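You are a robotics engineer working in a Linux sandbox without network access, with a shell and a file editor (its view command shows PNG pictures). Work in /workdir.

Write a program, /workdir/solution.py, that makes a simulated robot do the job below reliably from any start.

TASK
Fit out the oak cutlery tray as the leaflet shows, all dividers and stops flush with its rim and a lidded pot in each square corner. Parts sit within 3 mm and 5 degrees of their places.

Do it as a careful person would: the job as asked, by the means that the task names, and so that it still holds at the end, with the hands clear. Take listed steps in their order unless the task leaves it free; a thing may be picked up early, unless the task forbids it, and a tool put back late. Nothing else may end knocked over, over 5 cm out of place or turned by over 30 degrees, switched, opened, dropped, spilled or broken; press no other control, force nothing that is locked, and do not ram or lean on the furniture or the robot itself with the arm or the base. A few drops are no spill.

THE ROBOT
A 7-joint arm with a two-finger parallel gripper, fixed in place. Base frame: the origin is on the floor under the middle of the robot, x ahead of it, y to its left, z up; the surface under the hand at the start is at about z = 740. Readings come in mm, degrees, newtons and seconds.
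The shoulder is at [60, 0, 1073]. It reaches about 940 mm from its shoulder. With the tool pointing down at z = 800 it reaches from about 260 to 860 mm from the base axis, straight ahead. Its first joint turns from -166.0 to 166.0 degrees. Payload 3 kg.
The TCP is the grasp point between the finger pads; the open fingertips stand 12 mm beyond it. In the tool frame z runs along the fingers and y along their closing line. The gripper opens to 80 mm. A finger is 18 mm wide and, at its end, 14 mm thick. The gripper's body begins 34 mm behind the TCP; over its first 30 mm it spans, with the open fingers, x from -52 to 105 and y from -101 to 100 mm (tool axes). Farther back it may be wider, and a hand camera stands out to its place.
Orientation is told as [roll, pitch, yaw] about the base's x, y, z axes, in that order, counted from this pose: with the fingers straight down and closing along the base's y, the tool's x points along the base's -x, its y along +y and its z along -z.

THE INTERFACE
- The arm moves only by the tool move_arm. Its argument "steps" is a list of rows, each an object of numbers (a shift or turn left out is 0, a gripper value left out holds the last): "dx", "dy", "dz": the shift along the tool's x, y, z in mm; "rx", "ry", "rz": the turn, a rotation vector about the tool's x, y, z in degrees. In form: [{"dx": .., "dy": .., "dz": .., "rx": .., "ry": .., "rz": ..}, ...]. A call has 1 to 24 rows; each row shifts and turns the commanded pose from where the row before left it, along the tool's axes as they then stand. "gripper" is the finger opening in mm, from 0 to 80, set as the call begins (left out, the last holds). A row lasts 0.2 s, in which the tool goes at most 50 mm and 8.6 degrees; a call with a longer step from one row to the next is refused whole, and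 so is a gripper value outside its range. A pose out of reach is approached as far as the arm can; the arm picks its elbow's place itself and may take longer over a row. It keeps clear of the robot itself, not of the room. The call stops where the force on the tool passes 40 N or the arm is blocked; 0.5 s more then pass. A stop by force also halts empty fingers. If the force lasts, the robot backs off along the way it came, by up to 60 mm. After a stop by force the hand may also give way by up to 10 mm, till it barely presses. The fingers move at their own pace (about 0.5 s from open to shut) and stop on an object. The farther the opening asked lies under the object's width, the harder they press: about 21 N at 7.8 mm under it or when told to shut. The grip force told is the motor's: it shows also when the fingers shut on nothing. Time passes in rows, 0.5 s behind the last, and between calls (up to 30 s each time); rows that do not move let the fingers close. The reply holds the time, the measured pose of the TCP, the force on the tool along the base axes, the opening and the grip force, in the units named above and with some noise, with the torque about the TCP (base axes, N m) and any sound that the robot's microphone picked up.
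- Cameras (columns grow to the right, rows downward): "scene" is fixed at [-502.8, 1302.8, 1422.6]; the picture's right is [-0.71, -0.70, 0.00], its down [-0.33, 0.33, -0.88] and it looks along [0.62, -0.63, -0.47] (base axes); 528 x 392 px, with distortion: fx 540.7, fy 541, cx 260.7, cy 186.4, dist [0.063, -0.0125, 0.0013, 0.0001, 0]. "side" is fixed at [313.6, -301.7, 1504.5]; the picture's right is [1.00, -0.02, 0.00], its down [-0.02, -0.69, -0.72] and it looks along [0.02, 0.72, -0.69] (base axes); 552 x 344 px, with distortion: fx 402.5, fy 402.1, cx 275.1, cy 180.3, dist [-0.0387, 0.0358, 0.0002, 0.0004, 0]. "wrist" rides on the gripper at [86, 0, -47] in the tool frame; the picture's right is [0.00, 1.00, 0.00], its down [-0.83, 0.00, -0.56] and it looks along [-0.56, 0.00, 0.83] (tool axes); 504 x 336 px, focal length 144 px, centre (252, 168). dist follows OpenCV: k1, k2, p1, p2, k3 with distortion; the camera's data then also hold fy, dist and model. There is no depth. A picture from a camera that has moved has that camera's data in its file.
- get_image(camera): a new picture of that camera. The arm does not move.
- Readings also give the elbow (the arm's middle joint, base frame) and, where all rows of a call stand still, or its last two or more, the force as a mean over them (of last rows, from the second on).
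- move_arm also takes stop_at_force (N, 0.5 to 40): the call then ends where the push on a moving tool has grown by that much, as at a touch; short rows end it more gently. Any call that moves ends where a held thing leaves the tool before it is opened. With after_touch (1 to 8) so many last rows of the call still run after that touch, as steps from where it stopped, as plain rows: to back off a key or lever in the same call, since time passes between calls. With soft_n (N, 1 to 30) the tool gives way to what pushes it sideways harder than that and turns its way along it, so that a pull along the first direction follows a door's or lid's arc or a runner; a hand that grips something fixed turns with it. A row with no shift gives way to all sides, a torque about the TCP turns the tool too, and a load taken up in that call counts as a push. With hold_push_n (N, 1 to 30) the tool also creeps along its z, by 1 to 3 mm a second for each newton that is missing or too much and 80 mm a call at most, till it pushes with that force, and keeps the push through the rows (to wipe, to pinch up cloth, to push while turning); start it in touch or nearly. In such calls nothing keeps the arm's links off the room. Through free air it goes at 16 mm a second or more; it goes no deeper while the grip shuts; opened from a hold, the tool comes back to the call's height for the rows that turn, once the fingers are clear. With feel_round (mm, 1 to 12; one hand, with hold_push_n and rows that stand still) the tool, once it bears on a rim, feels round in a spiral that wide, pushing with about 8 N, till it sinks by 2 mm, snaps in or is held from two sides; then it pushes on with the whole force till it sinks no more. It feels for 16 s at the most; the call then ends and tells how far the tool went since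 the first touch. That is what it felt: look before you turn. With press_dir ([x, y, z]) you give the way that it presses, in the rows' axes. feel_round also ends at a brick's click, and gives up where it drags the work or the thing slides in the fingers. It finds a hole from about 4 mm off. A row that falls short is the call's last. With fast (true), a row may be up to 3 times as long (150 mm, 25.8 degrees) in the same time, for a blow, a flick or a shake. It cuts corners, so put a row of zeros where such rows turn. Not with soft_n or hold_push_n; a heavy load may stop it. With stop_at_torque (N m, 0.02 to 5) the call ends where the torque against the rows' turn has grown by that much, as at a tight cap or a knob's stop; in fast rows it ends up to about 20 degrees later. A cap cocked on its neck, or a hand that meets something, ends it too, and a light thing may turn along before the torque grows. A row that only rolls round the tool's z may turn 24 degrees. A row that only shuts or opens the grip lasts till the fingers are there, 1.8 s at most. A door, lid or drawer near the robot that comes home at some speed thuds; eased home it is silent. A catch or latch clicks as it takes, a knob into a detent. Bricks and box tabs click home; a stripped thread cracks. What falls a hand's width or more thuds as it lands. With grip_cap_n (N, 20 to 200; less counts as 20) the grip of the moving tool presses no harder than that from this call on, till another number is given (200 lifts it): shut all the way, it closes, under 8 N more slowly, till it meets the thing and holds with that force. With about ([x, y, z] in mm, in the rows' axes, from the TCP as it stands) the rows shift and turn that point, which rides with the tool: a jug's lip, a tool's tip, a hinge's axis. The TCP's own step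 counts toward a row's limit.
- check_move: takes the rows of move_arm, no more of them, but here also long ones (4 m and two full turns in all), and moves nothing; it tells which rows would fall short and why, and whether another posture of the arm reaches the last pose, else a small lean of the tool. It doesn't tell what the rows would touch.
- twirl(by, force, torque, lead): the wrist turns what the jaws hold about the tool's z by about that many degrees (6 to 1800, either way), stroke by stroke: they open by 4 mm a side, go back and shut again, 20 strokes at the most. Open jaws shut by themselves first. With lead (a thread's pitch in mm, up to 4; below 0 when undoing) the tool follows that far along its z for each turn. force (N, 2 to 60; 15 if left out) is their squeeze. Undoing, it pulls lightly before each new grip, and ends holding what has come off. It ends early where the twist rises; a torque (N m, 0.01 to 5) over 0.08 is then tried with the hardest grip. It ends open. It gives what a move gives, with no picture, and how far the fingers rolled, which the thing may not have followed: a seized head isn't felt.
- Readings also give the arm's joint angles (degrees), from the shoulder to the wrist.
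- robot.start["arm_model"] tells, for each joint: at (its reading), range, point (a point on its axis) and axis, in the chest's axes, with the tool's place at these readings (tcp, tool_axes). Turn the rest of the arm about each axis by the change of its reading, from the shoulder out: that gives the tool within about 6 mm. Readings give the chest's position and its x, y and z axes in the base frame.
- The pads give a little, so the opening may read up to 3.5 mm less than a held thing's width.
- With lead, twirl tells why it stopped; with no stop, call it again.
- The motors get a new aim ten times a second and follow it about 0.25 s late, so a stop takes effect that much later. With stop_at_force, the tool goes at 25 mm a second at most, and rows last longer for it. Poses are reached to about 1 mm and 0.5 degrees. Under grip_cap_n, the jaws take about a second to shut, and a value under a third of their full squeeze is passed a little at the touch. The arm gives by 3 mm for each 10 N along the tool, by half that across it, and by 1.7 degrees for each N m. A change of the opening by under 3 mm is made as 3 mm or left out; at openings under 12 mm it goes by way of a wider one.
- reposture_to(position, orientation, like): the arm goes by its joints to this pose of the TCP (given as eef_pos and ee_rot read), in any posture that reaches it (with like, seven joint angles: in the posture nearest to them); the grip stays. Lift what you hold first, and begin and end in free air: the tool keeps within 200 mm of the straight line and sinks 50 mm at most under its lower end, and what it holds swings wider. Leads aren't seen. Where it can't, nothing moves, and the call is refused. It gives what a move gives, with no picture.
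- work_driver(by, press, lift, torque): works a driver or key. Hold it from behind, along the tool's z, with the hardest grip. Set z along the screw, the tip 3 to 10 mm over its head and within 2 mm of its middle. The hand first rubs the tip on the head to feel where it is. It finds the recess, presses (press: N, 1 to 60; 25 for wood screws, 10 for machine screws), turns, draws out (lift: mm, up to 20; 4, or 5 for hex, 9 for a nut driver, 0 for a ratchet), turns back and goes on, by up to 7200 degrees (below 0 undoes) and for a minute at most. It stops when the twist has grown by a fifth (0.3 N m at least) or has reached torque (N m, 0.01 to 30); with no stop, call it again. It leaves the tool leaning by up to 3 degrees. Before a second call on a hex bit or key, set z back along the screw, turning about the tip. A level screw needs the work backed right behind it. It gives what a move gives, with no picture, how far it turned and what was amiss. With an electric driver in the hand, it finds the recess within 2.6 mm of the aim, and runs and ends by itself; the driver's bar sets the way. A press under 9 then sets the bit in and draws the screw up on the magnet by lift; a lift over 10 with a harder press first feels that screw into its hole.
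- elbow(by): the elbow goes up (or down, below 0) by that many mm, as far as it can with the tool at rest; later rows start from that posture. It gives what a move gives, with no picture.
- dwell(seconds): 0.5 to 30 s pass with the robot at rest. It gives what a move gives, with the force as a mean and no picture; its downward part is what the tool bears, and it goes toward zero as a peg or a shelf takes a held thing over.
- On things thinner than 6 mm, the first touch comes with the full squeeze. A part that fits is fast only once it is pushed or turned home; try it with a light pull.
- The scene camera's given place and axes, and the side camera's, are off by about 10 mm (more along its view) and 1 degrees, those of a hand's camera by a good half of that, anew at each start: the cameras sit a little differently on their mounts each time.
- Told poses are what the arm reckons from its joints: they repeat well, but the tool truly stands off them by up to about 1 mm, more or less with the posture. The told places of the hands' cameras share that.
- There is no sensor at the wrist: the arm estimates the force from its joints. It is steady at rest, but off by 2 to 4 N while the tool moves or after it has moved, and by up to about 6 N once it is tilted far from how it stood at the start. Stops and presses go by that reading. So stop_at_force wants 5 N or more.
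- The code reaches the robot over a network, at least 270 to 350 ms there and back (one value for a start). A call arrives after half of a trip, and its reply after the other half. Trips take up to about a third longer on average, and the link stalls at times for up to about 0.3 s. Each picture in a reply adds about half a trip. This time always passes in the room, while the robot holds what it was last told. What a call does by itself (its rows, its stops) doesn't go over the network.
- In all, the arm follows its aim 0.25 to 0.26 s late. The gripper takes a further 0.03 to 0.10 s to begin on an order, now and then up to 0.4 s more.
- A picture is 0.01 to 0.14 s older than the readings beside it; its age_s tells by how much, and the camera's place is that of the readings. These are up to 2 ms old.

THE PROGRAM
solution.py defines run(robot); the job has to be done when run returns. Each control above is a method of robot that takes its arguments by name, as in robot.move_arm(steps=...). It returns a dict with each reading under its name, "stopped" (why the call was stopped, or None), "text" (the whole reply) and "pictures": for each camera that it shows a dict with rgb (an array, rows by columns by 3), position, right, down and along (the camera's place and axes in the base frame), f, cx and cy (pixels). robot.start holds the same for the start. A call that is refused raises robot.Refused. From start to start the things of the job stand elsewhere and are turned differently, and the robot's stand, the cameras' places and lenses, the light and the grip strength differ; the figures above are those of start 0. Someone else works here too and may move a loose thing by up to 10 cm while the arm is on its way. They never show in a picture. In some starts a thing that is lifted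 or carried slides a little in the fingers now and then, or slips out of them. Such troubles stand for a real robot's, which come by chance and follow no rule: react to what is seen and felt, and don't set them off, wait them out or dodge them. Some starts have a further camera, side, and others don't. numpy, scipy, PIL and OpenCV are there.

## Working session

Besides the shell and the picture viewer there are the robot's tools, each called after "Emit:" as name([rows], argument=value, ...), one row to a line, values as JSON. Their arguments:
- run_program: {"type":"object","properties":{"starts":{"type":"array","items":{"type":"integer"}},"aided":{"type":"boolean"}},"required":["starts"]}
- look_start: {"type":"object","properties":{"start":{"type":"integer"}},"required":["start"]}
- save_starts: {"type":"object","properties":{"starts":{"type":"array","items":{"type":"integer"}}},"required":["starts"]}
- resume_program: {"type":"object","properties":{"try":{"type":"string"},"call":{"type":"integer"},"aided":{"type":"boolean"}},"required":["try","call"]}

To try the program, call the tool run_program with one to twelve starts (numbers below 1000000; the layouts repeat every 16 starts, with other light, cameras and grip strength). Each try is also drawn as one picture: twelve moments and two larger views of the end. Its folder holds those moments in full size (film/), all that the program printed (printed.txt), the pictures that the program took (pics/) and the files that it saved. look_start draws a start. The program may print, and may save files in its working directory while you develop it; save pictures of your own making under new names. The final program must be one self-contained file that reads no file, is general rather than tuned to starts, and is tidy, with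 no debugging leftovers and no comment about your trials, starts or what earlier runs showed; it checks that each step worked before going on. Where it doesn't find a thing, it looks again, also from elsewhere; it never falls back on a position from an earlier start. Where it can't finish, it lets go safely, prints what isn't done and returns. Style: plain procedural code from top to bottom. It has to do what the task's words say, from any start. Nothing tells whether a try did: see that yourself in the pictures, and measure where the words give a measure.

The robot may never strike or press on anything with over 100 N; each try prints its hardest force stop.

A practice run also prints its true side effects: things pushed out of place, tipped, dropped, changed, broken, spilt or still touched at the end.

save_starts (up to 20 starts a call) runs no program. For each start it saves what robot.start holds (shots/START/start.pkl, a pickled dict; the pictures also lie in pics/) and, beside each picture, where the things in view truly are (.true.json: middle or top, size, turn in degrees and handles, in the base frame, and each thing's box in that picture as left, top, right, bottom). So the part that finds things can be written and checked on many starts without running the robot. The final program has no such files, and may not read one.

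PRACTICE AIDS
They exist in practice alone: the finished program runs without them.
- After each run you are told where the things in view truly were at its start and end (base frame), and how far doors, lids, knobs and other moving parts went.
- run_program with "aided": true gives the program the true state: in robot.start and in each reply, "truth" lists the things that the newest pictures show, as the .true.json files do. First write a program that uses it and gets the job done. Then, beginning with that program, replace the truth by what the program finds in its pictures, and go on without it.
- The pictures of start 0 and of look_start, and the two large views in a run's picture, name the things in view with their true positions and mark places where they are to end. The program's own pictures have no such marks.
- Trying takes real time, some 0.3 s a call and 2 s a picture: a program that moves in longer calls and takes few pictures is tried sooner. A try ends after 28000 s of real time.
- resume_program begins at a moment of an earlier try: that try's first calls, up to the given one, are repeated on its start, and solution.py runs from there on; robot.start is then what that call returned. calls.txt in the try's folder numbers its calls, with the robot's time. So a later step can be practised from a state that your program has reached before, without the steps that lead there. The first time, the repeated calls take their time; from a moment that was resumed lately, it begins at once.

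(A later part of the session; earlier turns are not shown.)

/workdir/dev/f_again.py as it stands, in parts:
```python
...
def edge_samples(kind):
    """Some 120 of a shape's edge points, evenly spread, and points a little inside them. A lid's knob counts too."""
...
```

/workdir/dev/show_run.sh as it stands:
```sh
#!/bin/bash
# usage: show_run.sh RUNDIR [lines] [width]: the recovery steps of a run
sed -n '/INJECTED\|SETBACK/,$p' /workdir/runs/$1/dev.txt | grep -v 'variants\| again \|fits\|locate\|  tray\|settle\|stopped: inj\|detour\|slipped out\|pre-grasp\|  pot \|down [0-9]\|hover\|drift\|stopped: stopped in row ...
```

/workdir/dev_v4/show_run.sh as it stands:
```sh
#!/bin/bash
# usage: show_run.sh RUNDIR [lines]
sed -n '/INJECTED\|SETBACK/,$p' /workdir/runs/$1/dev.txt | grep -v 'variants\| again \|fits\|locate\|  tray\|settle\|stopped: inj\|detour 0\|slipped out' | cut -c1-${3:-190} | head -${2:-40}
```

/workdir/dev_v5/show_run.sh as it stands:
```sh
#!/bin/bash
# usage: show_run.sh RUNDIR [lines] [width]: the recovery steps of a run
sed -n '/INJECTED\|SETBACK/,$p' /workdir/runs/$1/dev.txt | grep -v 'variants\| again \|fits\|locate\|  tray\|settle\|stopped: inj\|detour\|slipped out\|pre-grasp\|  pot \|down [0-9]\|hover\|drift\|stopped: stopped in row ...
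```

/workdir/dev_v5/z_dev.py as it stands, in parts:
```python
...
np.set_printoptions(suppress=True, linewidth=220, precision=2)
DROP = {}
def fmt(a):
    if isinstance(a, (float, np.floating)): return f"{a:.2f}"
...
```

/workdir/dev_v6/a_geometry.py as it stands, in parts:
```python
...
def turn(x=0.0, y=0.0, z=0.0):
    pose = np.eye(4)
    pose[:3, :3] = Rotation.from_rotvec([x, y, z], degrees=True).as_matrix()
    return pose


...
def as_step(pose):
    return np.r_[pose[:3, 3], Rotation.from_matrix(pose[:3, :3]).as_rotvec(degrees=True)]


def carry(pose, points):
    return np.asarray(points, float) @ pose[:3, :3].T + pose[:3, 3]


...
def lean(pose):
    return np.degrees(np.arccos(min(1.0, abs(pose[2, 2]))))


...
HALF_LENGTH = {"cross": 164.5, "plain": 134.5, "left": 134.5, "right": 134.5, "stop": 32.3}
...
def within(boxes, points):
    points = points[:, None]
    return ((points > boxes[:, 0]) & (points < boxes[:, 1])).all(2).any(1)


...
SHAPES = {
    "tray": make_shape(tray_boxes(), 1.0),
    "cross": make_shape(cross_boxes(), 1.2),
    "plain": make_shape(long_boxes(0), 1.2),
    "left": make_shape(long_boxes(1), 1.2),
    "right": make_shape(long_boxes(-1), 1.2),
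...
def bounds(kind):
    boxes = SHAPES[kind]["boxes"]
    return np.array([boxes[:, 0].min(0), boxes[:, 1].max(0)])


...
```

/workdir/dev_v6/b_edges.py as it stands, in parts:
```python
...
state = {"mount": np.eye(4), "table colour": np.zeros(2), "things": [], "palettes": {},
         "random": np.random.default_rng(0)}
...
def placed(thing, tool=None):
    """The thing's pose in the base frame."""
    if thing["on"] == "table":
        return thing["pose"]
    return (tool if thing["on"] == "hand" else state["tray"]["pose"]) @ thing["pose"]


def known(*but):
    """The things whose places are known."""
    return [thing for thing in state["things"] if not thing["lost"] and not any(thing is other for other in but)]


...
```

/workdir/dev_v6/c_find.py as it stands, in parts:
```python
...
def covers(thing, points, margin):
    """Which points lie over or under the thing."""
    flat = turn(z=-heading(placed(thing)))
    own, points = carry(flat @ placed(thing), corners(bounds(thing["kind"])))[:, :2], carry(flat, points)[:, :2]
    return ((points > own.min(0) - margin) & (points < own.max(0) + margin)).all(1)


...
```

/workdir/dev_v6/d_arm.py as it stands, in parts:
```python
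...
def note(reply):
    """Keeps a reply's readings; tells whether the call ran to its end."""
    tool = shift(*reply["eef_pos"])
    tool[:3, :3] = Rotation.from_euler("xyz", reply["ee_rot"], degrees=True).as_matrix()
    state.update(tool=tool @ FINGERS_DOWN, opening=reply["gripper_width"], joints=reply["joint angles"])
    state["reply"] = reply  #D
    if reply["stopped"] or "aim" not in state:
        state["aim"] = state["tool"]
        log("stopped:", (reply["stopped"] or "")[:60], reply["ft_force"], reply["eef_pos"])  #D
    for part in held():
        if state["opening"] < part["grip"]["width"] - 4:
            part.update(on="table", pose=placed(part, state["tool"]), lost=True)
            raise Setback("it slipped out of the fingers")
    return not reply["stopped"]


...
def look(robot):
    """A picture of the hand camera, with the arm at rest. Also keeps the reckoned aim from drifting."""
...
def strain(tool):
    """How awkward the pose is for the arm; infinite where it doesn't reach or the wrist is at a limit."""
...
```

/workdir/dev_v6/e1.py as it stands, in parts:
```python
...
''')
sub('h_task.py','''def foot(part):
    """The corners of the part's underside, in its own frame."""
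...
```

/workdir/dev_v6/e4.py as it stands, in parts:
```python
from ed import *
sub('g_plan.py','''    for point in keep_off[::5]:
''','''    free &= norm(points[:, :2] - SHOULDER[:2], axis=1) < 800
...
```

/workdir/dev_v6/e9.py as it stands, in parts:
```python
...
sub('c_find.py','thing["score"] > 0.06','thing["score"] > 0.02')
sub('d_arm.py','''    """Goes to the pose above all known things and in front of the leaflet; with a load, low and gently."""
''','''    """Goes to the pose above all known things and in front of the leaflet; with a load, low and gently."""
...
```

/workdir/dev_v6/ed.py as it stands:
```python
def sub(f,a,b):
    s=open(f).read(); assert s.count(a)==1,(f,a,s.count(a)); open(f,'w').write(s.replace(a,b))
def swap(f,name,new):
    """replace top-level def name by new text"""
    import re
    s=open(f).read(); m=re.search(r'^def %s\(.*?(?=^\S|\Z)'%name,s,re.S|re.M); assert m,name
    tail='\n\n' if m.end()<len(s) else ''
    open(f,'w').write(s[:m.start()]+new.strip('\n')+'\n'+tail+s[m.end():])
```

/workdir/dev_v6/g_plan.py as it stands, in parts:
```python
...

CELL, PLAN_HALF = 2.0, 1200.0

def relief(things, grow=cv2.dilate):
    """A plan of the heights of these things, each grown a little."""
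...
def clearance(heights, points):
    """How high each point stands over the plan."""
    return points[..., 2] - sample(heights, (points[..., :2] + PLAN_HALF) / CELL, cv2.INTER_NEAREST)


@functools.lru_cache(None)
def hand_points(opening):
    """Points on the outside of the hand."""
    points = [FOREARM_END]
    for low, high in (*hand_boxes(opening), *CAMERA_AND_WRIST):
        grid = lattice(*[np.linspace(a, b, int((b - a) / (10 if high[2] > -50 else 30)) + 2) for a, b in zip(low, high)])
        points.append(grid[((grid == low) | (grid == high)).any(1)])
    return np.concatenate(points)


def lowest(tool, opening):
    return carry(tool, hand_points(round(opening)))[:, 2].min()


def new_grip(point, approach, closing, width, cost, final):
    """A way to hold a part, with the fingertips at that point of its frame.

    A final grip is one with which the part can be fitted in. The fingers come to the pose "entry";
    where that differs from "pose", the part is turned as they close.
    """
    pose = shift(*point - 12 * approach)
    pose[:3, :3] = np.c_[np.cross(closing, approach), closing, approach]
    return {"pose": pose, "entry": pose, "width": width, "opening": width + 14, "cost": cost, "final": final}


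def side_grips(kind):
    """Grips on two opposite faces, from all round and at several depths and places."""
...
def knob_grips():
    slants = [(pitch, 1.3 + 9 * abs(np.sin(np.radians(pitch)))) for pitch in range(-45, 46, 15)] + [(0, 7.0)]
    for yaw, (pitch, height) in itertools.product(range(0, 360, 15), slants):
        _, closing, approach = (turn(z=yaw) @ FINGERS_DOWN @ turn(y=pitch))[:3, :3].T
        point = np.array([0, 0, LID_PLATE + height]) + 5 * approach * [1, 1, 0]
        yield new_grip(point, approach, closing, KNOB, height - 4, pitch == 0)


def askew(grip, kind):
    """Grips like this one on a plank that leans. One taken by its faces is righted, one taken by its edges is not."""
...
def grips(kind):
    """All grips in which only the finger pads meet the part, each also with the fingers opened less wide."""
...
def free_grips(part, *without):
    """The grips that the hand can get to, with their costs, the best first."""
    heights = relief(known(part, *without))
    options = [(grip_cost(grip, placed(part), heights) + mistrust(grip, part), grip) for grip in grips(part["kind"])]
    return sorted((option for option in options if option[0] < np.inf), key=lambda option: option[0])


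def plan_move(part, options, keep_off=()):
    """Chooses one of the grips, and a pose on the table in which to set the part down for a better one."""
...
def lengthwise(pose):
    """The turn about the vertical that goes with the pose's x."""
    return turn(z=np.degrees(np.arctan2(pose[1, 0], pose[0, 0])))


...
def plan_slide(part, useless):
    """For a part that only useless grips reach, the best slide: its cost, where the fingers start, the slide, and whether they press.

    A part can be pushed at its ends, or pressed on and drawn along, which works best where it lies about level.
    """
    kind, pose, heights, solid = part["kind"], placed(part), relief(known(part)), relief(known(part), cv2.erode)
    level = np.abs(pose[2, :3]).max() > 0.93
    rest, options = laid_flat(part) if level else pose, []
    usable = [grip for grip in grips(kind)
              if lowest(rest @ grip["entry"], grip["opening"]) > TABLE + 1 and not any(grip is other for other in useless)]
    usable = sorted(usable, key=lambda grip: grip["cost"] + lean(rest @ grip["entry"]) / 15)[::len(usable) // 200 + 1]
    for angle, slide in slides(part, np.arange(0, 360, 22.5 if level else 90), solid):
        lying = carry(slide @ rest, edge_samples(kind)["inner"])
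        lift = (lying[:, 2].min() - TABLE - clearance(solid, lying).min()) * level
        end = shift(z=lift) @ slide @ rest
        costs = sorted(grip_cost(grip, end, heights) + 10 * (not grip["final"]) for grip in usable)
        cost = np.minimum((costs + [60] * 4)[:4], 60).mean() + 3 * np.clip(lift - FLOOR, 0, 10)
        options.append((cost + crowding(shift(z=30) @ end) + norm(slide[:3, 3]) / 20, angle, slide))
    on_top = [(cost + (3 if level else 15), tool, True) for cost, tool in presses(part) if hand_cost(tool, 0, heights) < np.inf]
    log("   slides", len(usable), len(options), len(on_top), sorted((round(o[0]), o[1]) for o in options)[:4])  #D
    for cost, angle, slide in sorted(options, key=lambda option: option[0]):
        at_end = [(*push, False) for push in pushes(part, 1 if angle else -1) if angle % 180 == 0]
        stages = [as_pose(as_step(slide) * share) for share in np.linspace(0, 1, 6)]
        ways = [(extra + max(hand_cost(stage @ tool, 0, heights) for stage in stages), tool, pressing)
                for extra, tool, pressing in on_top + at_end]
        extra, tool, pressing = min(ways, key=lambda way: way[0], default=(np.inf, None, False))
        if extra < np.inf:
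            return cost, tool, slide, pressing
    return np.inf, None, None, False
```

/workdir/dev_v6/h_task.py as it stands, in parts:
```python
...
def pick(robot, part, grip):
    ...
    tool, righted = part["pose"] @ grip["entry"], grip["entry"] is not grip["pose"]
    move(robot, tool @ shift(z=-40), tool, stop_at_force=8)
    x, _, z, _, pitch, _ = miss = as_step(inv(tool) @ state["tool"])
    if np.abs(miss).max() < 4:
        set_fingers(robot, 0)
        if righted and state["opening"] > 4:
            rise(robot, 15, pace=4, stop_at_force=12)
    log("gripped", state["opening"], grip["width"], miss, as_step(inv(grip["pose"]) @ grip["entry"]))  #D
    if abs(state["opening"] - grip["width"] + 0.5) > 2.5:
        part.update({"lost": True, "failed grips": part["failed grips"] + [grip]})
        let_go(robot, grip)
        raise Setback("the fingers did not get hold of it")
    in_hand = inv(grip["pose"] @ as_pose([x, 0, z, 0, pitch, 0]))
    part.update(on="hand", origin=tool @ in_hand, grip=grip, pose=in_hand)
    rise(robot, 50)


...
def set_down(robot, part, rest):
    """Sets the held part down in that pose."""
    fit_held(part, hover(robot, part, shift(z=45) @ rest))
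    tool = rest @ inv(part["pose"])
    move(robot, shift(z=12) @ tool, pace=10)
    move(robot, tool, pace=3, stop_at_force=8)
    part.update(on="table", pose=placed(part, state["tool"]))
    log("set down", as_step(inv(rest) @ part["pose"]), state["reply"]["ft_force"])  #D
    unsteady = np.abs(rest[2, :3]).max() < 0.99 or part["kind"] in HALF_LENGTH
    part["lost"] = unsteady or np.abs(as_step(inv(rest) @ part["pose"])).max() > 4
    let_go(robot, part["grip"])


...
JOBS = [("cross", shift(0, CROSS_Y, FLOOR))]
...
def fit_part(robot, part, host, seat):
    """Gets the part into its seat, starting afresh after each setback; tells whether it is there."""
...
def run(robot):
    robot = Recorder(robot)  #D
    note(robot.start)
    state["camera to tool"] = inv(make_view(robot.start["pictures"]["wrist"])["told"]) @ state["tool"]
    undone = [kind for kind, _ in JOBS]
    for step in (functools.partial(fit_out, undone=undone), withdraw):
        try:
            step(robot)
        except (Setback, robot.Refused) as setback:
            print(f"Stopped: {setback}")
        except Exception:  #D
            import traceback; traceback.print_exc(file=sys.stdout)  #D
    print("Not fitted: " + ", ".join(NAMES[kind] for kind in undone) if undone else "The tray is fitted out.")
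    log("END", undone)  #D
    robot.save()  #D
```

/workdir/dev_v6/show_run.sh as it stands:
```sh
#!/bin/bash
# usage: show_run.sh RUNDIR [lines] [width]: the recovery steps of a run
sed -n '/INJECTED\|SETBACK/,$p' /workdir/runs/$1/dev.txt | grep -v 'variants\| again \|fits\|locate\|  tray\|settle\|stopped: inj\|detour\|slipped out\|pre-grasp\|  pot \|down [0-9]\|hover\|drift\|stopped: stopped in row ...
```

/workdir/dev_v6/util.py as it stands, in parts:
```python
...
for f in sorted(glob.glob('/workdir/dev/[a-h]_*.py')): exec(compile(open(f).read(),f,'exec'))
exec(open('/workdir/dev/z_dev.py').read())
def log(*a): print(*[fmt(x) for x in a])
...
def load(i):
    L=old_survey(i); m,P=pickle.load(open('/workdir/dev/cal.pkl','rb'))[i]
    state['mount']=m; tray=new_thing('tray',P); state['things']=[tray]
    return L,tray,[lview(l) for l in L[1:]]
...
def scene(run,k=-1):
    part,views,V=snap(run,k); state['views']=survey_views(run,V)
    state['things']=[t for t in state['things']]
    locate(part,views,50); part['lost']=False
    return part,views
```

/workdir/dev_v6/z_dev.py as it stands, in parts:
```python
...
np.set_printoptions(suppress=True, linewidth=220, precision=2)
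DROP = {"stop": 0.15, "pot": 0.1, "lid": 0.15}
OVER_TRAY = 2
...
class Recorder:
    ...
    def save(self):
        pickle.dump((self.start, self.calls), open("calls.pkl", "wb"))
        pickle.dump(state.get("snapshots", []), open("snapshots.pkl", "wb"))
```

```bash
cd /workdir/dev; for s in 56 57 58; do echo == $s; ./show_run.sh 025_start$s 400 170 | grep -v 'seated\|gripped' | tail -n +1 | head -60; done
```

```text
== 56
c284 INJECTED DROP stop [343.8 312.2 846.0]
c292 unwound [30.5 -30.7 17.7 132.3 9.2 77.2 -38.5]
c301 found True [359.3 286.6 781.6 -16.8 -38.6 -43.1] up 0.7 [lane stop [0.6 -0.0 -0.2] -45.0 42]
c301 plan stop 180 [3 6 6 9 9 12 12 12]
c310 INJECTED DROP stop [344.0 302.1 859.0]
c325 found True [357.9 287.3 781.2 -15.2 -36.6 -43.9] up 0.7 [lane stop [0.7 -0.1 -0.3] -45.0 40]
c325 plan stop 192 [3 6 6 8 9 11 12 12]
c384 plan stop 203 [1 1 4 4 5 5 7 7]
c396 INJECTED DROP stop [410.0 325.0 847.8]
c417 found True [402.6 332.5 778.7 -101.1 41.4 100.4] up -0.0 [lane stop [0.9 -1.1 -0.6] -140.0 90]
c417 plan stop 180 []
c417 make room pot
c426 INJECTED DROP pot [359.6 377.6 880.9]
c440 found True [385.4 368.2 781.2 -9.8 44.2 -108.9] up 0.7 [walnut pot [0.1 -0.0 -0.1] 62.0 38]
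c440    slides 142 42 0 [[17 315.0] [18 315.0] [18 315.0] [19 315.0]]
c440 make room pot
c449 INJECTED DROP pot [383.7 367.7 891.4]
c463 found True [376.3 363.6 783.9 43.2 -32.5 158.2] up 0.7 [walnut pot [0.3 0.1 -0.1] 72.0 36]
c463    slides 142 30 0 [[17 315.0] [18 315.0] [19 315.0] [19 315.0]]
c463 make room pot
c482 set down [-0.2 0.1 0.4 -0.0 -0.3 0.2] [-0.5 -1.3 0.7]
c484 plan stop 186 []
c487 SETBACK stop it is no longer where it was
c501 found True [342.3 337.3 749.5 83.0 34.1 35.8] up 0.0 [lane stop [1.1 -0.8 -0.3] 45.0 90]
c501    slides 24 14 15 [[25 0.0] [25 0.0] [25 337.5] [25 337.5]]
c501 slide [125.8 -74.0 26.3 180.0 0.0 0.0] [-0.0 20.0 0.0] True
c505    slid [-0.1 -0.5 0.1 -0.0 -0.1 -0.1] [-2.2 -2.3 5.4]
c520 found True [387.9 319.4 750.6 -86.4 -35.5 33.9] up -0.0 [lane stop [0.3 -0.1 -0.0] 45.0 90]
c520    slides 24 13 14 [[25 0.0] [25 0.0] [25 337.5] [25 337.5]]
c520 slide [126.7 -54.2 26.0 178.3 -24.5 0.0] [0.2 20.0 0.0] True
c524    slid [0.7 -0.3 -0.2 0.0 0.0 0.1] [-2.3 -1.2 5.8]
c539 found True [370.0 363.6 748.6 -39.9 98.1 -104.5] up 0.0 [lane stop [0.7 -0.8 0.0] 45.0 90]
c539    slides 24 14 14 [[24 157.5] [24 180.0] [25 0.0] [25 22.5]]
c539 slide [126.7 -36.3 25.9 178.2 -25.3 0.0] [8.0 18.3 0.0] True
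c543    slid [-0.8 0.8 -0.2 -0.1 -0.2 -0.2] [-1.6 -1.1 5.5]
c551 unwound [28.4 -30.5 17.8 132.1 9.2 77.6 -38.4]
c560 found True [419.2 337.5 749.4 40.1 -97.8 -102.7] up 0.0 [lane stop [0.2 -0.1 -0.6] 45.0 90]
c560    slides 24 14 17 [[25 0.0] [25 0.0] [25 337.5] [25 337.5]]
c560 slide [136.0 -19.5 26.6 178.4 -23.4 0.0] [-7.6 -18.4 0.0] True
c564    slid [-0.1 -2.6 0.3 0.3 -0.0 -0.2] [2.7 1.1 4.0]
c579 found True [370.8 362.6 750.0 85.3 32.9 33.8] up 0.0 [lane stop [0.2 -0.4 -0.1] 45.0 90]
c579    slides 24 12 14 [[24 0.0] [24 337.5] [25 180.0] [25 202.5]]
c579 slide [128.0 -36.9 26.1 177.9 -27.0 0.0] [0.7 19.9 0.0] True
c583    slid [0.0 0.8 -0.1 0.0 0.0 -0.0] [-2.0 -1.9 5.6]
c598 found True [415.3 343.1 750.1 41.3 -101.0 -100.5] up -0.0 [lane stop [0.2 0.3 -0.1] 45.0 90]
c598    slides 24 12 14 [[25 0.0] [25 0.0] [25 22.5] [50 0.0]]
c598 slide [129.3 -18.3 26.1 180.0 -0.0 0.0] [7.6 -18.4 0.0] True
c602    slid [-0.6 -1.9 -0.1 0.2 -0.0 -0.1] [-0.4 2.1 4.5]
c617 found True [407.9 325.3 749.3 40.5 -98.3 -103.1] up 0.0 [lane stop [-0.5 -0.0 -0.3] 45.0 90]
c617    slides 24 13 15 [[24 180.0] [24 202.5] [25 0.0] [25 337.5]]
c617 slide [136.7 -36.0 26.3 180.0 -0.5 0.0] [0.1 20.0 0.0] True
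c621    slid [-0.0 -0.5 0.1 0.1 0.1 -0.1] [-2.5 -2.0 4.7]
c636 found True [420.8 339.6 749.8 41.1 -100.4 -100.9] up 0.0 [lane stop [0.7 -0.2 0.0] 45.0 90]
c636    slides 24 14 18 [[25 0.0] [25 0.0] [25 337.5] [25 337.5]]
c636 slide [135.6 -16.9 25.9 178.4 -23.5 0.0] [-7.6 -18.4 0.0] True
c640    slid [-0.1 -0.8 0.0 0.1 -0.2 -0.0] [2.5 -0.3 5.4]
c655 found True [372.2 363.7 750.1 84.6 34.2 35.4] up 0.0 [lane stop [0.3 -1.1 -0.3] 45.0 90]
c655    slides 24 12 14 [[24 0.0] [24 337.5] [25 180.0] [25 202.5]]
c655 slide [128.2 -34.4 26.3 178.3 -24.0 0.0] [0.1 20.0 0.0] True
c659    slid [0.0 0.1 0.1 0.1 -0.0 -0.2] [-1.9 -2.4 6.3]
== 57
c271 INJECTED DROP stop [310.4 296.1 845.0]
c285 found True [319.0 282.0 746.5 0.4 0.3 57.9] up 1.0 [lane stop [-0.2 1.0 -0.5] 58.0 0]
c285 make room lid
c303 set down [-0.3 0.0 -0.1 0.0 0.0 -0.0] [0.2 0.3 -0.1]
c305    slides 148 30 66 [[13 22.5] [14 0.0] [15 0.0] [16 135.0]]
c305 slide [75.8 -79.3 62.5 173.0 -49.7 0.0] [-11.6 16.2 0.0] True
c309    slid [-0.0 -0.1 0.1 -0.1 0.0 -0.1] [-0.5 -1.8 6.0]
c323 found True [323.8 300.2 746.4 0.4 0.5 58.1] up 1.0 [lane stop [-0.0 0.8 -0.4] 58.0 0]
c323 plan stop 48 [7 9 9 11 16 18 18 20]
c332 INJECTED DROP stop [314.8 311.8 856.9]
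c346 found True [321.6 304.1 746.1 0.8 0.1 59.5] up 1.0 [lane stop [0.1 0.1 -0.1] 60.0 0]
c346 plan stop 39 [16 18 18 20]
c381 plan stop 153 [1 1 4 4 4 5 7 7]
c391 INJECTED DROP stop [409.9 254.1 848.4]
c412 found True [426.4 228.2 772.5 100.6 -41.4 100.8] up 0.0 [lane stop [-0.0 0.3 -0.6] 45.0 90]
c412 plan stop 148 []
c430 set down [0.2 0.3 0.3 -0.0 -0.2 -0.0] [1.5 0.0 -1.0]
c445 found True [476.0 141.2 743.9 84.5 -35.3 -35.2] up 0.0 [lane stop [0.5 0.3 -0.0] -45.0 90]
c445 plan stop 3 []
c447 unwound [1.2 -30.1 15.5 132.2 7.7 77.1 -36.9]
c465 set down [-0.1 0.2 -0.0 -0.0 0.0 -0.3] [1.2 -0.4 0.0]
c480 found True [454.8 130.3 743.0 27.0 -71.6 -122.2] up 0.4 [lane stop [-0.1 0.3 0.1] -139.0 61]
c480 plan stop 28 []
c480    righting 12.9 [35.0 38.9 31.3 35.2] 0.4
c480 slide [297.2 -90.1 24.0 180.0 -0.2 0.0] [-38.9 0.1 0.0] False
c484    slid [13.4 0.4 0.2 -0.0 0.1 0.0] [-0.6 -0.2 -0.3]
c500 found True [446.3 139.8 742.1 23.5 -54.8 -125.8] up 0.6 [lane stop [0.1 -0.1 -0.0] -135.0 47]
c500 plan stop 57 [22 24 25 27 34 36]
c500    righting 6.6 [19.6 25.0 19.7 25.2] 0.6
c500 slide [283.5 -90.1 19.0 180.0 -0.2 0.0] [-25.2 0.0 0.0] False
c504    slid [3.3 0.2 0.9 0.1 0.2 -0.1] [6.8 -5.9 0.0]
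c520 found True [434.1 151.2 739.9 -0.6 -0.4 -135.0] up 1.0 [lane stop [0.7 0.5 0.1] -135.0 0]
c520 plan stop 156 [4 6 7 7 7 9 9 10]
c522 unwound [3.7 -30.4 16.3 132.4 8.2 77.1 -37.6]
c556 plan pot 156 [0 1 2 3 3 3 4 4]
c564 INJECTED DROP pot [404.3 420.8 867.3]
c579 found True [424.7 392.6 790.0 0.8 0.3 27.1] up 1.0 [walnut pot [-0.0 0.7 -0.0] -153.0 0]
c579 plan pot 207 [0 1 1 3 3 3 3 4]
c618 plan pot 171 [0 1 1 3 3 3 4 4]
c657 plan lid 360 [-1 -1 -1 -1 0 -1 1 0]
c666 INJECTED DROP lid [381.9 482.4 847.3]
c681 found True [392.8 464.2 771.3 -137.6 -56.5 18.6] up -0.8 [pot lid [0.4 -0.1 -0.2] 45.0 145]
c681    slides 108 0 72 []
c681 SETBACK lid the hand can't get at it
c695 found True [393.1 463.8 771.0 -136.1 -56.3 19.0] up -0.8 [pot lid [0.3 0.0 -0.1] 45.0 145]
c695    slides 108 0 76 []
c695 SETBACK lid the hand can't get at it
c709 found True [393.2 463.8 771.2 -135.7 -57.4 19.6] up -0.8 [pot lid [0.4 0.0 -0.3] 45.0 145]
c709    slides 108 0 73 []
c709 SETBACK lid the hand can't get at it
c723 found True [393.2 463.9 771.5 -135.7 -57.2 19.0] up -0.8 [pot lid [0.2 -0.0 -0.6] 45.0 145]
c723    slides 108 0 74 []
c723 SETBACK lid the hand can't get at it
c737 found True [392.9 463.5 771.3 -135.2 -57.1 18.3] up -0.8 [pot lid [0.5 0.1 -0.4] 45.0 145]
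c737    slides 108 0 75 []
c737 SETBACK lid the hand can't get at it
c751 found True [393.1 463.8 771.3 -135.2 -58.4 18.4] up -0.8 [pot lid [0.3 0.0 -0.4] 45.0 145]
c751    slides 108 0 73 []
c751 SETBACK lid the hand can't get at it
c765 found True [393.1 464.1 771.3 -135.6 -57.8 18.8] up -0.8 [pot lid [0.3 -0.1 -0.4] 45.0 145]
== 58
c362 INJECTED DROP pot [605.6 34.5 864.8]
c377 found True [605.8 -2.7 790.2 0.6 0.1 -29.3] up 1.0 [walnut pot [0.1 0.0 -0.2] -119.0 0]
c377 plan pot 177 [1 1 3 4 3 4 5 4]
c386 INJECTED DROP pot [605.8 19.0 890.0]
c400 found True [607.4 6.5 790.1 0.3 0.1 -23.3] up 1.0 [walnut pot [-0.5 -0.3 -0.1] -114.0 0]
c400 plan pot 165 [1 1 3 4 3 4 4 5]
c433 plan pot 180 [0 1 1 2 3 3 3 3]
c473 plan lid 390 [-2 -2 -2 -2 -2 -2 -2 -2]
c482 INJECTED DROP lid [548.0 161.3 844.9]
c496 found True [540.0 150.7 772.2 179.7 -0.1 -2.0] up -1.0 [pot lid [-0.7 0.2 -0.0] 0.0 180]
c496    slides 180 10 84 [[15 180.0] [15 180.0] [16 180.0] [17 180.0]]
c496 slide [-0.5 34.4 44.2 166.2 -69.0 0.0] [-0.1 -44.0 0.0] True
c501    slid [0.0 0.9 0.9 0.1 -0.2 0.1] [-2.8 -1.5 5.1]
c515 found True [510.5 150.3 771.4 -1.5 143.1 2.7] up -0.8 [pot lid [-0.4 0.1 -0.8] 0.0 145]
c515    slides 108 11 98 [[61 0] [61 180] [62 0] [62 0]]
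c515 slide [-1.2 48.4 40.2 127.8 -126.7 0.0] [0.1 -20.0 0.0] False
c520    slid [0.8 0.0 0.2 0.0 -0.2 0.0] [-2.0 -0.8 0.6]
c528 unwound [3.3 -30.3 16.1 132.3 8.4 77.1 -37.6]
c537 found True [495.4 149.9 771.9 -168.8 -2.3 -55.8] up -0.8 [pot lid [-0.3 0.4 -1.2] 1.0 145]
c537    slides 108 10 99 [[61 0] [61 180] [62 0] [62 0]]
c537 slide [-0.6 -48.8 23.9 179.9 1.4 0.0] [-0.3 20.0 0.0] False
c541    slid [0.7 0.2 0.6 -0.1 -0.0 0.2] [0.3 2.6 -0.9]
c557 found True [507.7 150.0 771.6 -170.0 -1.4 -54.9] up -0.8 [pot lid [-0.5 -0.4 -0.9] 1.0 145]
c557    slides 108 10 98 [[61 0] [61 180] [62 0] [62 180]]
c557 slide [-0.9 -36.7 23.7 180.0 0.8 0.0] [-0.1 20.0 0.0] False
c561    slid [-0.3 0.2 0.6 0.1 -0.0 -0.0] [-0.8 -1.2 0.4]
c577 found True [519.4 149.7 771.8 -169.7 -1.2 -56.4] up -0.8 [pot lid [-0.4 -0.0 -1.2] 1.0 145]
c577    slides 108 10 98 [[61 0] [61 180] [62 180] [62 180]]
c577 slide [-1.3 -24.6 23.4 180.0 0.7 0.0] [-0.1 20.0 0.0] False
c581    slid [0.2 0.2 0.9 0.0 -0.3 0.1] [-2.6 0.3 -0.1]
c597 found True [531.7 149.6 772.1 -169.7 0.2 -56.6] up -0.8 [pot lid [-0.7 0.1 -1.5] 0.0 145]
c597    slides 108 10 98 [[61 180] [62 180] [62 180] [63 180]]
c597 slide [0.3 34.3 50.0 165.8 -69.8 0.0] [-0.2 -20.0 0.0] True
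c602    slid [-0.1 -0.4 -3.0 -0.1 0.0 -0.3] [1.7 -0.1 3.1]
c616 found True [504.4 149.5 771.8 0.9 143.0 0.7] up -0.8 [pot lid [-0.4 0.4 -1.2] -1.0 145]
c616    slides 108 8 99 [[61 0] [61 180] [62 0] [62 0]]
c616 slide [1.0 42.4 41.1 125.9 -128.5 -0.0] [-0.4 -20.0 0.0] False
c621    slid [1.0 0.5 0.7 0.1 0.2 0.1] [-0.7 0.7 1.2]
c636 found True [489.5 149.6 771.3 -169.3 0.1 -54.0] up -0.8 [pot lid [-0.2 -0.1 -0.5] -1.0 145]
c636    slides 108 10 97 [[61 0] [61 180] [62 0] [62 0]]
c636 slide [-1.8 -55.2 24.1 179.9 -1.5 0.0] [0.3 20.0 0.0] False
c640    slid [0.1 0.1 1.3 0.0 0.0 0.0] [-0.2 -0.8 0.0]
c652 unwound [0.3 -30.0 14.8 132.2 7.5 77.1 -37.0]
c658 found True [501.5 149.7 771.7 -170.1 0.1 -56.0] up -0.8 [pot lid [-0.4 0.0 -1.0] -1.0 145]
c658    slides 108 10 100 [[61 0] [61 180] [62 0] [62 180]]
c658 slide [-1.7 -42.6 23.5 180.0 -0.8 0.0] [0.1 20.0 0.0] False
c662    slid [-1.4 -0.6 0.6 -0.1 0.1 0.0] [0.5 -0.6 -1.0]
c678 found True [514.7 149.7 771.7 -169.8 0.8 -55.9] up -0.8 [pot lid [-0.5 -0.0 -1.0] -1.0 145]
c678    slides 108 9 99 [[61 0] [61 180] [62 180] [62 180]]
c678 slide [-1.8 -29.5 23.7 179.9 -1.8 0.0] [0.4 20.0 0.0] False
c682    slid [-1.1 -0.6 1.1 0.0 0.0 0.1] [-0.9 0.5 0.5]
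c698 found True [528.1 149.1 771.8 -170.3 1.0 -53.9] up -0.8 [pot lid [-0.7 -0.3 -0.9] -1.0 145]
c698    slides 108 10 99 [[61 180] [62 180] [62 180] [63 180]]
c698 slide [0.8 30.4 49.2 165.5 -70.7 0.0] [-0.4 -20.0 0.0] True
c703    slid [-1.3 -0.3 -5.4 0.1 -0.1 0.1] [2.7 -0.3 5.0]
c717 found True [506.6 149.8 772.0 -169.4 1.3 -56.9] up -0.8 [pot lid [-0.6 -0.0 -1.4] -1.0 145]
c717    slides 108 7 99 [[61 0] [61 180] [62 0] [62 180]]
c717 slide [-2.1 -37.3 23.8 179.9 -2.4 0.0] [0.5 19.9 0.0] False
c721    slid [0.0 -0.1 1.2 0.1 0.1 -0.1] [0.3 -0.7 0.4]
c737 found True [519.4 149.1 771.3 -170.1 0.8 -53.7] up -0.8 [pot lid [-1.1 0.5 -0.5] -1.0 145]
```

View /workdir/runs/025_start58/film.png

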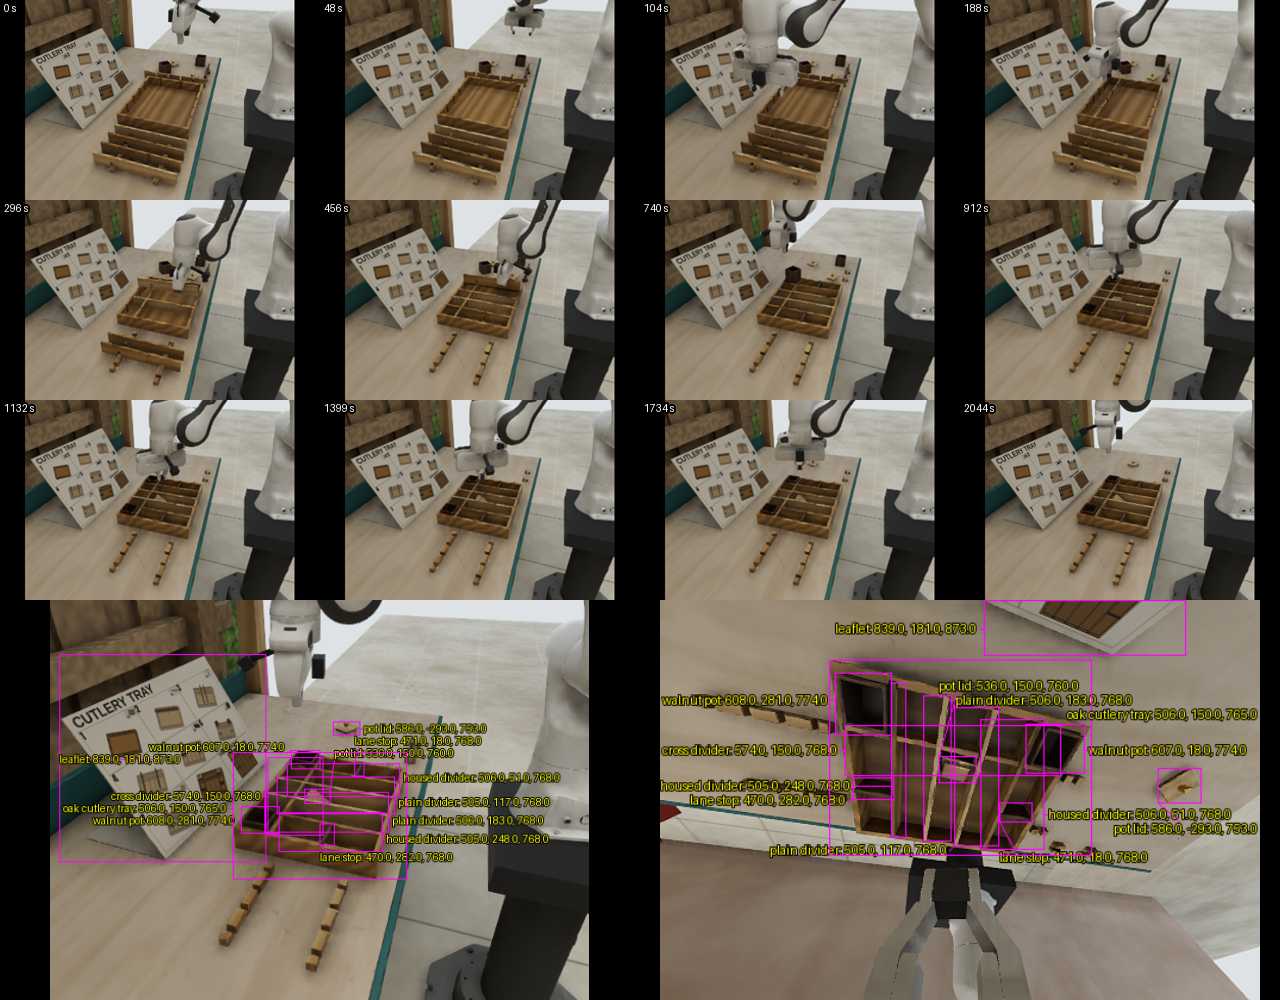

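```bash
cd /workdir/dev; grep -n 'again\|plan stop\|detour' /workdir/runs/025_start56/dev.txt | cut -c1-120 | sed -n 1,40p; cat > t15.py <<'E'
exec(open('util.py').read())
for k in map(int,sys.argv[2:]):
    part,views=scene(sys.argv[1],k)
    print(k,carry(inv(state['tray']['pose'])@part['pose'],bounds(part['kind']).mean(0)),as_step(inv(state['tray']['pose'])@part['pose']),state['tray']['pose'][2,3],len(free_grips(part)))
    heights=relief(known(part)); out=[]
    for g in grips(part['kind']):
        tool=part['pose']@g['entry']
        if lean(tool)<8 and tool[2,2]<0 and g['width']>60:
            P=hand_points(round(g['opening'])); c=clearance(heights,carry(tool,P))
            out.append((round(c.min(),1),P[c.argmin()],g['opening'],round(strain(tool),1)))
    for o in sorted(out,key=lambda o:-o[0])[:4]: print(o)
E
OMP_NUM_THREADS=1 python3 t15.py 025_start56 5 6 9
```

```text
80:499s c275 plan stop 183 [1 1 4 4 5 5 7 7]
87:559s c301 again stop 64 [343.62 311.89 814.58 -0.44 0.28 -41.40]
90:559s c301 plan stop 180 [3 6 6 9 9 12 12 12]
96:618s c325 again stop 69 [356.66 289.17 833.20 -14.48 -33.40 -43.71]
99:618s c325 plan stop 192 [3 6 6 8 9 11 12 12]
119:719s c384 plan stop 203 [1 1 4 4 5 5 7 7]
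127:800s c417 again stop 88 [409.82 325.09 815.50 0.19 0.06 135.40]
130:800s c417 plan stop 180 []
131:800s c417    detour 942 216 8.47 [0.00 0.00 52.00 127.28 -127.28 0.00] 56.00 [-230.00 -20.00 0.00 0.00 0.00 60.03] 0
138:859s c440 again pot 93 [359.65 377.42 829.29 -0.16 0.22 -15.60]
141:859s c440 plan stop 0 []
142:859s c440    detour 0 2 inf
144:859s c440    detour 677 216 9.77 [0.00 0.00 52.00 127.28 -127.28 0.00] 56.00 [-230.00 -20.00 0.00 0.00 0.00 60.03] 3
151:919s c463 again pot 98 [359.26 382.57 848.71 -12.57 36.42 -98.30]
154:919s c463 plan stop 0 []
155:919s c463    detour 0 2 inf
157:919s c463    detour 613 216 9.59 [0.00 0.00 52.00 180.00 -0.00 0.00] 56.00 [-230.00 -20.00 0.00 0.00 0.00 -29.97] 37
163:976s c484 plan stop 186 []
164:976s c484    detour 390 2 44.41 [-20.30 0.00 22.00 0.00 90.00 0.00] 8.00 [260.14 -111.23 31.72 -58.70 83.71 83.79] 0
167:1012s c501 again stop 107 [402.65 332.55 778.73 -101.16 41.47 100.40]
170:1012s c501 plan stop 0 []
171:1012s c501    detour 0 2 inf
177:1066s c520 again stop 111 [353.88 349.03 749.55 83.06 34.11 35.88]
180:1066s c520 plan stop 0 []
181:1066s c520    detour 0 2 inf
187:1121s c539 again stop 115 [399.96 330.17 750.68 -86.46 -35.57 33.96]
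190:1121s c539 plan stop 0 []
191:1121s c539    detour 0 2 inf
198:1183s c560 again stop 119 [384.01 369.74 748.60 -39.90 98.10 -104.57]
201:1183s c560 plan stop 0 []
202:1183s c560    detour 0 2 inf
208:1237s c579 again stop 123 [406.27 332.60 749.48 40.10 -97.89 -102.79]
211:1237s c579 plan stop 0 []
212:1237s c579    detour 0 2 inf
218:1292s c598 again stop 127 [381.98 373.13 750.03 85.39 32.93 33.87]
221:1292s c598 plan stop 0 []
222:1292s c598    detour 0 2 inf
228:1344s c617 again stop 131 [409.89 329.84 750.17 41.35 -101.01 -100.54]
231:1344s c617 plan stop 0 []
232:1344s c617    detour 0 2 inf
   locate [0.20] 0.56 [[0.20 0.56] [0.17 0.56] [0.14 0.40] [0.13 0.35] [0.13 0.30] [0.12 0.30] [0.11 0.26] [0.10 0.28]]
5 [125.73 -74.18  10.87] [103.75 -74.07   9.9  -67.12  67.75 -70.46] 739.8472730480215 0
(np.float64(-21.6), array([ 9. , 52.5, -8. ]), np.float64(68.6), np.float64(1.2))
(np.float64(-21.6), array([ -9. , -52.5,  -8. ]), np.float64(68.6), np.float64(2.6))
(np.float64(-22.3), array([-9., 54., -8.]), np.float64(71.6), np.float64(1.2))
(np.float64(-22.3), array([  9., -54.,  -8.]), np.float64(71.6), np.float64(2.6))
   locate [0.19] 0.48 [[0.19 0.48] [0.18 0.48] [0.18 0.41] [0.12 0.40] [0.11 0.27] [0.11 0.26] [0.10 0.29] [0.09 0.32]]
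6 [125.74 -54.37  10.37] [103.79 -54.12   8.94  67.28  65.79  70.98] 739.8472730480215 0
(np.float64(-2.3), array([-52.  ,  81.76, -33.  ]), np.float64(78.6), np.float64(1.1))
(np.float64(-2.3), array([-52.  ,  81.76, -33.  ]), np.float64(71.6), np.float64(1.1))
(np.float64(-2.3), array([-52.  ,  81.76, -33.  ]), np.float64(68.6), np.float64(1.1))
(np.float64(-3.5), array([ 98.89, -13.33, -34.  ]), np.float64(78.6), np.float64(2.9))
   locate [0.22] 0.51 [[0.22 0.51] [0.19 0.52] [0.12 0.33] [0.11 0.28] [0.10 0.29] [0.10 0.24] [0.09 0.28] [0.09 0.26]]
9 [127.9  -37.02  10.66] [105.92 -36.12  10.44  70.39  66.85  68.28] 739.8472730480215 0
(np.float64(0.5), array([  9. , -53.5,  12. ]), np.float64(78.6), np.float64(1.4))
(np.float64(0.5), array([-9. , 53.5, 12. ]), np.float64(78.6), np.float64(0.7))
(np.float64(0.5), array([  9., -50.,  12.]), np.float64(71.6), np.float64(1.4))
(np.float64(0.5), array([-9., 50., 12.]), np.float64(71.6), np.float64(0.7))
```

```bash
cd /workdir/dev; cat > e15.py <<'E'
from ed import *
sub('g_plan.py','''    A final grip is one with which the part can be fitted in. The fingers come to the pose "entry";
    where that differs from "pose", the part is turned as they close.
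    """''','''    A final grip is one with which the part can be fitted in. The fingers come to the pose "entry";
    where that differs from "pose", the part is turned as they close. They end within "slack" of the width.
    """''')
sub('g_plan.py','''    return {"pose": pose, "entry": pose, "width": width, "opening": width + 14, "cost": cost, "final": final}''',
'''    return {"pose": pose, "entry": pose, "width": width, "slack": SLACK, "opening": width + 14, "cost": cost, "final": final}''')
sub('g_plan.py','CELL, PLAN_HALF = 2.0, 1200.0','CELL, PLAN_HALF, SLACK = 2.0, 1200.0, 2.5')
sub('g_plan.py','''@functools.lru_cache(None)
def grips(kind):
    """All grips in which only the finger pads meet the part, each also with the fingers opened less wide."""
    found = [*side_grips(kind), *(knob_grips() if kind == "lid" else ())]
    found += [other for grip in found if kind in HALF_LENGTH for other in askew(grip, kind)]
    found = [grip for grip in found
             if not within(SHAPES[kind]["boxes"], carry(grip["entry"], hand_points(round(grip["opening"])))).any()]
    return [{**grip, "opening": grip["opening"] - less, "cost": grip["cost"] + cost}
            for less, cost in ((0, 0), (7, 3), (10, 12)) for grip in found]
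''','''def rough_grips(kind, pose):
    """Grips from straight above on a part as it lies. It may turn in any way as the fingers close."""
    for yaw in (0, 90, 180, 270):
        axes = pose[:3, :3].T @ (lengthwise(pose) @ turn(z=yaw))[:3, :3]
        x, y, z = (edge_samples(kind)["point"] @ axes).T
        between = np.abs(x - x.mean()) < 12
        low, high = y[between].min(), y[between].max()
        contact = min(z[between & (y < low + 1)].max(), z[between & (y > high - 1)].max())
        for height in np.arange(1, min(contact - z.min() - 1, 9)) if high - low < 66 else ():
            tips = axes @ [x.mean(), (low + high) / 2, z.min() + height]
            yield {**new_grip(tips, -axes[:, 2], axes[:, 1], high - low, 20 + 1.5 * height, False), "slack": high - low - 5}


def workable(kind, found):
    """The grips in which only the finger pads meet the part, each also with the fingers opened less wide."""
    found = [grip for grip in found
             if not within(SHAPES[kind]["boxes"], carry(grip["entry"], hand_points(round(grip["opening"])))).any()]
    return [{**grip, "opening": grip["opening"] - less, "cost": grip["cost"] + cost}
            for less, cost in ((0, 0), (7, 3), (10, 12)) for grip in found]


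@functools.lru_cache(None)
def proper_grips(kind):
    found = [*side_grips(kind), *(knob_grips() if kind == "lid" else ())]
    return workable(kind, found + [other for grip in found if kind in HALF_LENGTH for other in askew(grip, kind)])


def grips(part):
    """All grips on the part; rough ones only for a stop or lid that has fallen into the tray."""
    kind, pose = part["kind"], placed(part)
    fallen_in = kind in ("stop", "lid") and covers(state["tray"], pose[None, :3, 3], 0)[0]
    return proper_grips(kind) + workable(kind, rough_grips(kind, pose) if fallen_in else ())
''')
sub('g_plan.py','''for grip in grips(part["kind"])]''','''for grip in grips(part)]''')
sub('g_plan.py','''    usable = [grip for grip in grips(kind)
''','''    usable = [grip for grip in grips(part)
''')
sub('h_task.py','''grip["width"] + 0.5) > 2.5:''','''grip["width"] + 0.5) > grip["slack"]:''')
sub('h_task.py','''or part["kind"] in HALF_LENGTH
    part["lost"]''','''or part["kind"] in HALF_LENGTH or part["grip"]["slack"] > SLACK
    part["lost"]''')
sub('d_arm.py','''part["grip"]["width"] - 4:''','''part["grip"]["width"] - part["grip"]["slack"] - 1.5:''')
sub('h_task.py','''    note(robot.start)
''','''    note(robot.start)
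    if RESUME: return resume(robot)  #D
''')
s=open('z_dev.py').read()
s=s.replace('DROP = {"stop": 0.15, "pot": 0.1, "lid": 0.15}','DROP = {}\nRESUME = None')
s+='''def resume(robot):
    st, part, _ = pickle.load(open(f"/workdir/runs/{RESUME[0]}/snapshots.pkl", "rb"))[RESUME[1]]
    state.update(st)
    for t in state["things"]: t["failed grips"] = []
    state["views"] = [look(robot)] * 2
    kind = part["kind"]
    done = [t for t in state["things"] if t["kind"] == kind and t["on"] == "tray" and t is not part]
    seat = [s for k, s in JOBS if k == kind][len(done)]
    host = state["tray"] if kind != "lid" else sorted([t for t in state["things"] if t["kind"] == "pot"], key=lambda t: t["pose"][0, 3])[len(done)]
    try:
        print(fit_part(robot, part, host, seat))
    except Exception:
        import traceback; traceback.print_exc(file=sys.stdout)
    robot.save()
'''
open('z_dev.py','w').write(s)
E
python3 e15.py; cat > t16.py <<'E'
exec(open('util.py').read())
for a in sys.argv[1:]:
    run,k=a.split(':'); part,views=scene(run,int(k))
    o=free_grips(part); print(a,'call',views[-1]['call'],len(o),[(round(c),round(g['width']),round(g['opening']),round(lowest(placed(part)@g['entry'],g['opening'])-746,1)) for c,g in o[:4]])
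    g,rest=plan_move(part,o)
    if g is None: print(plan_slide(part,[g for _,g in o])[0])
E
OMP_NUM_THREADS=1 python3 t16.py 025_start56:5 025_start56:6 025_start56:9 025_start58:3 025_start58:4 025_start58:5 025_start57:9 | cut -c1-200; sed -n 513,518p /workdir/runs/025_start58/calls.txt | cut -c1-150
```

```text
   locate [0.20] 0.56 [[0.20 0.56] [0.17 0.56] [0.14 0.40] [0.13 0.35] [0.13 0.30] [0.12 0.30] [0.11 0.26] [0.10 0.28]]
025_start56:5 call 501 0 []
   detour 0 2 inf
   slides 84 14 15 [[25 157.50] [25 157.50] [25 180.00] [25 180.00]]
24.706026304147265
   locate [0.19] 0.48 [[0.19 0.48] [0.18 0.48] [0.18 0.41] [0.12 0.40] [0.11 0.27] [0.11 0.26] [0.10 0.29] [0.09 0.32]]
025_start56:6 call 520 30 [(30, 65, 79, np.float64(2.2)), (31, 65, 79, np.float64(3.2)), (31, 65, 79, np.float64(2.2)), (31, 65, 79, np.float64(4.2))]
   detour 180 2 54.79 [0.10 10.31 22.92 71.46 -72.12 67.16] 64.69 [275.88 -89.21 9.23 51.33 -51.26 -78.93] 0.00 87.30 20.48 -74.75
   locate [0.22] 0.51 [[0.22 0.51] [0.19 0.52] [0.12 0.33] [0.11 0.28] [0.10 0.29] [0.10 0.24] [0.09 0.28] [0.09 0.26]]
025_start56:9 call 579 36 [(28, 65, 79, np.float64(1.7)), (28, 65, 79, np.float64(2.7)), (28, 65, 79, np.float64(1.7)), (29, 65, 79, np.float64(3.7))]
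   detour 216 2 52.56 [0.09 9.55 22.34 69.16 -69.81 68.71] 64.67 [275.88 -89.21 9.23 51.33 -51.26 -78.93] 0.00 85.92 23.63 -74.75
   locate [0.13] 0.60 [[0.13 0.60] [0.09 0.58] [0.08 0.59] [0.07 0.50] [0.05 0.34] [0.05 0.43] [0.05 0.27] [0.05 0.33]]
025_start58:3 call 515 0 []
   detour 0 240 inf
   slides 102 11 98 [[61 0] [61 180] [62 0] [62 0]]
61.0
   locate [0.14] 0.61 [[0.14 0.61] [0.10 0.61] [0.09 0.61] [0.09 0.49] [0.07 0.53] [0.07 0.53] [0.05 0.43] [0.05 0.42]]
025_start58:4 call 537 42 [(27, 48, 62, np.float64(0.7)), (28, 48, 62, np.float64(1.7)), (28, 48, 62, np.float64(2.7)), (29, 48, 62, np.float64(3.7))]
   detour 30 240 92.79 [-0.90 0.15 10.79 -30.16 -27.27 87.24] 48.48 [312.66 68.04 26.05 -166.10 -21.79 -52.37] 0.00 72.14 2.25 31.91
   locate [0.14] 0.58 [[0.14 0.58] [0.11 0.60] [0.09 0.54] [0.08 0.59] [0.08 0.48] [0.08 0.62] [0.08 0.54] [0.05 0.33]]
025_start58:5 call 557 0 []
   detour 0 240 inf
   slides 102 10 98 [[61 0] [61 180] [62 0] [62 180]]
61.0
   locate [0.04] 0.64 [[0.04 0.64] [0.01 0.26] [0.00 0.27] [-0.00 0.30] [-0.00 0.36] [-0.00 0.24] [-0.00 0.25] [-0.01 0.24]]
025_start57:9 call 681 0 []
   detour 0 240 inf
   slides 102 0 72 []
inf
513 982.2 s move_arm
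514 983.6 s dwell
515 983.9 s get_image
516 999.3 s move_arm
517 1001.9 s move_arm
518 1005.6 s move_arm
```

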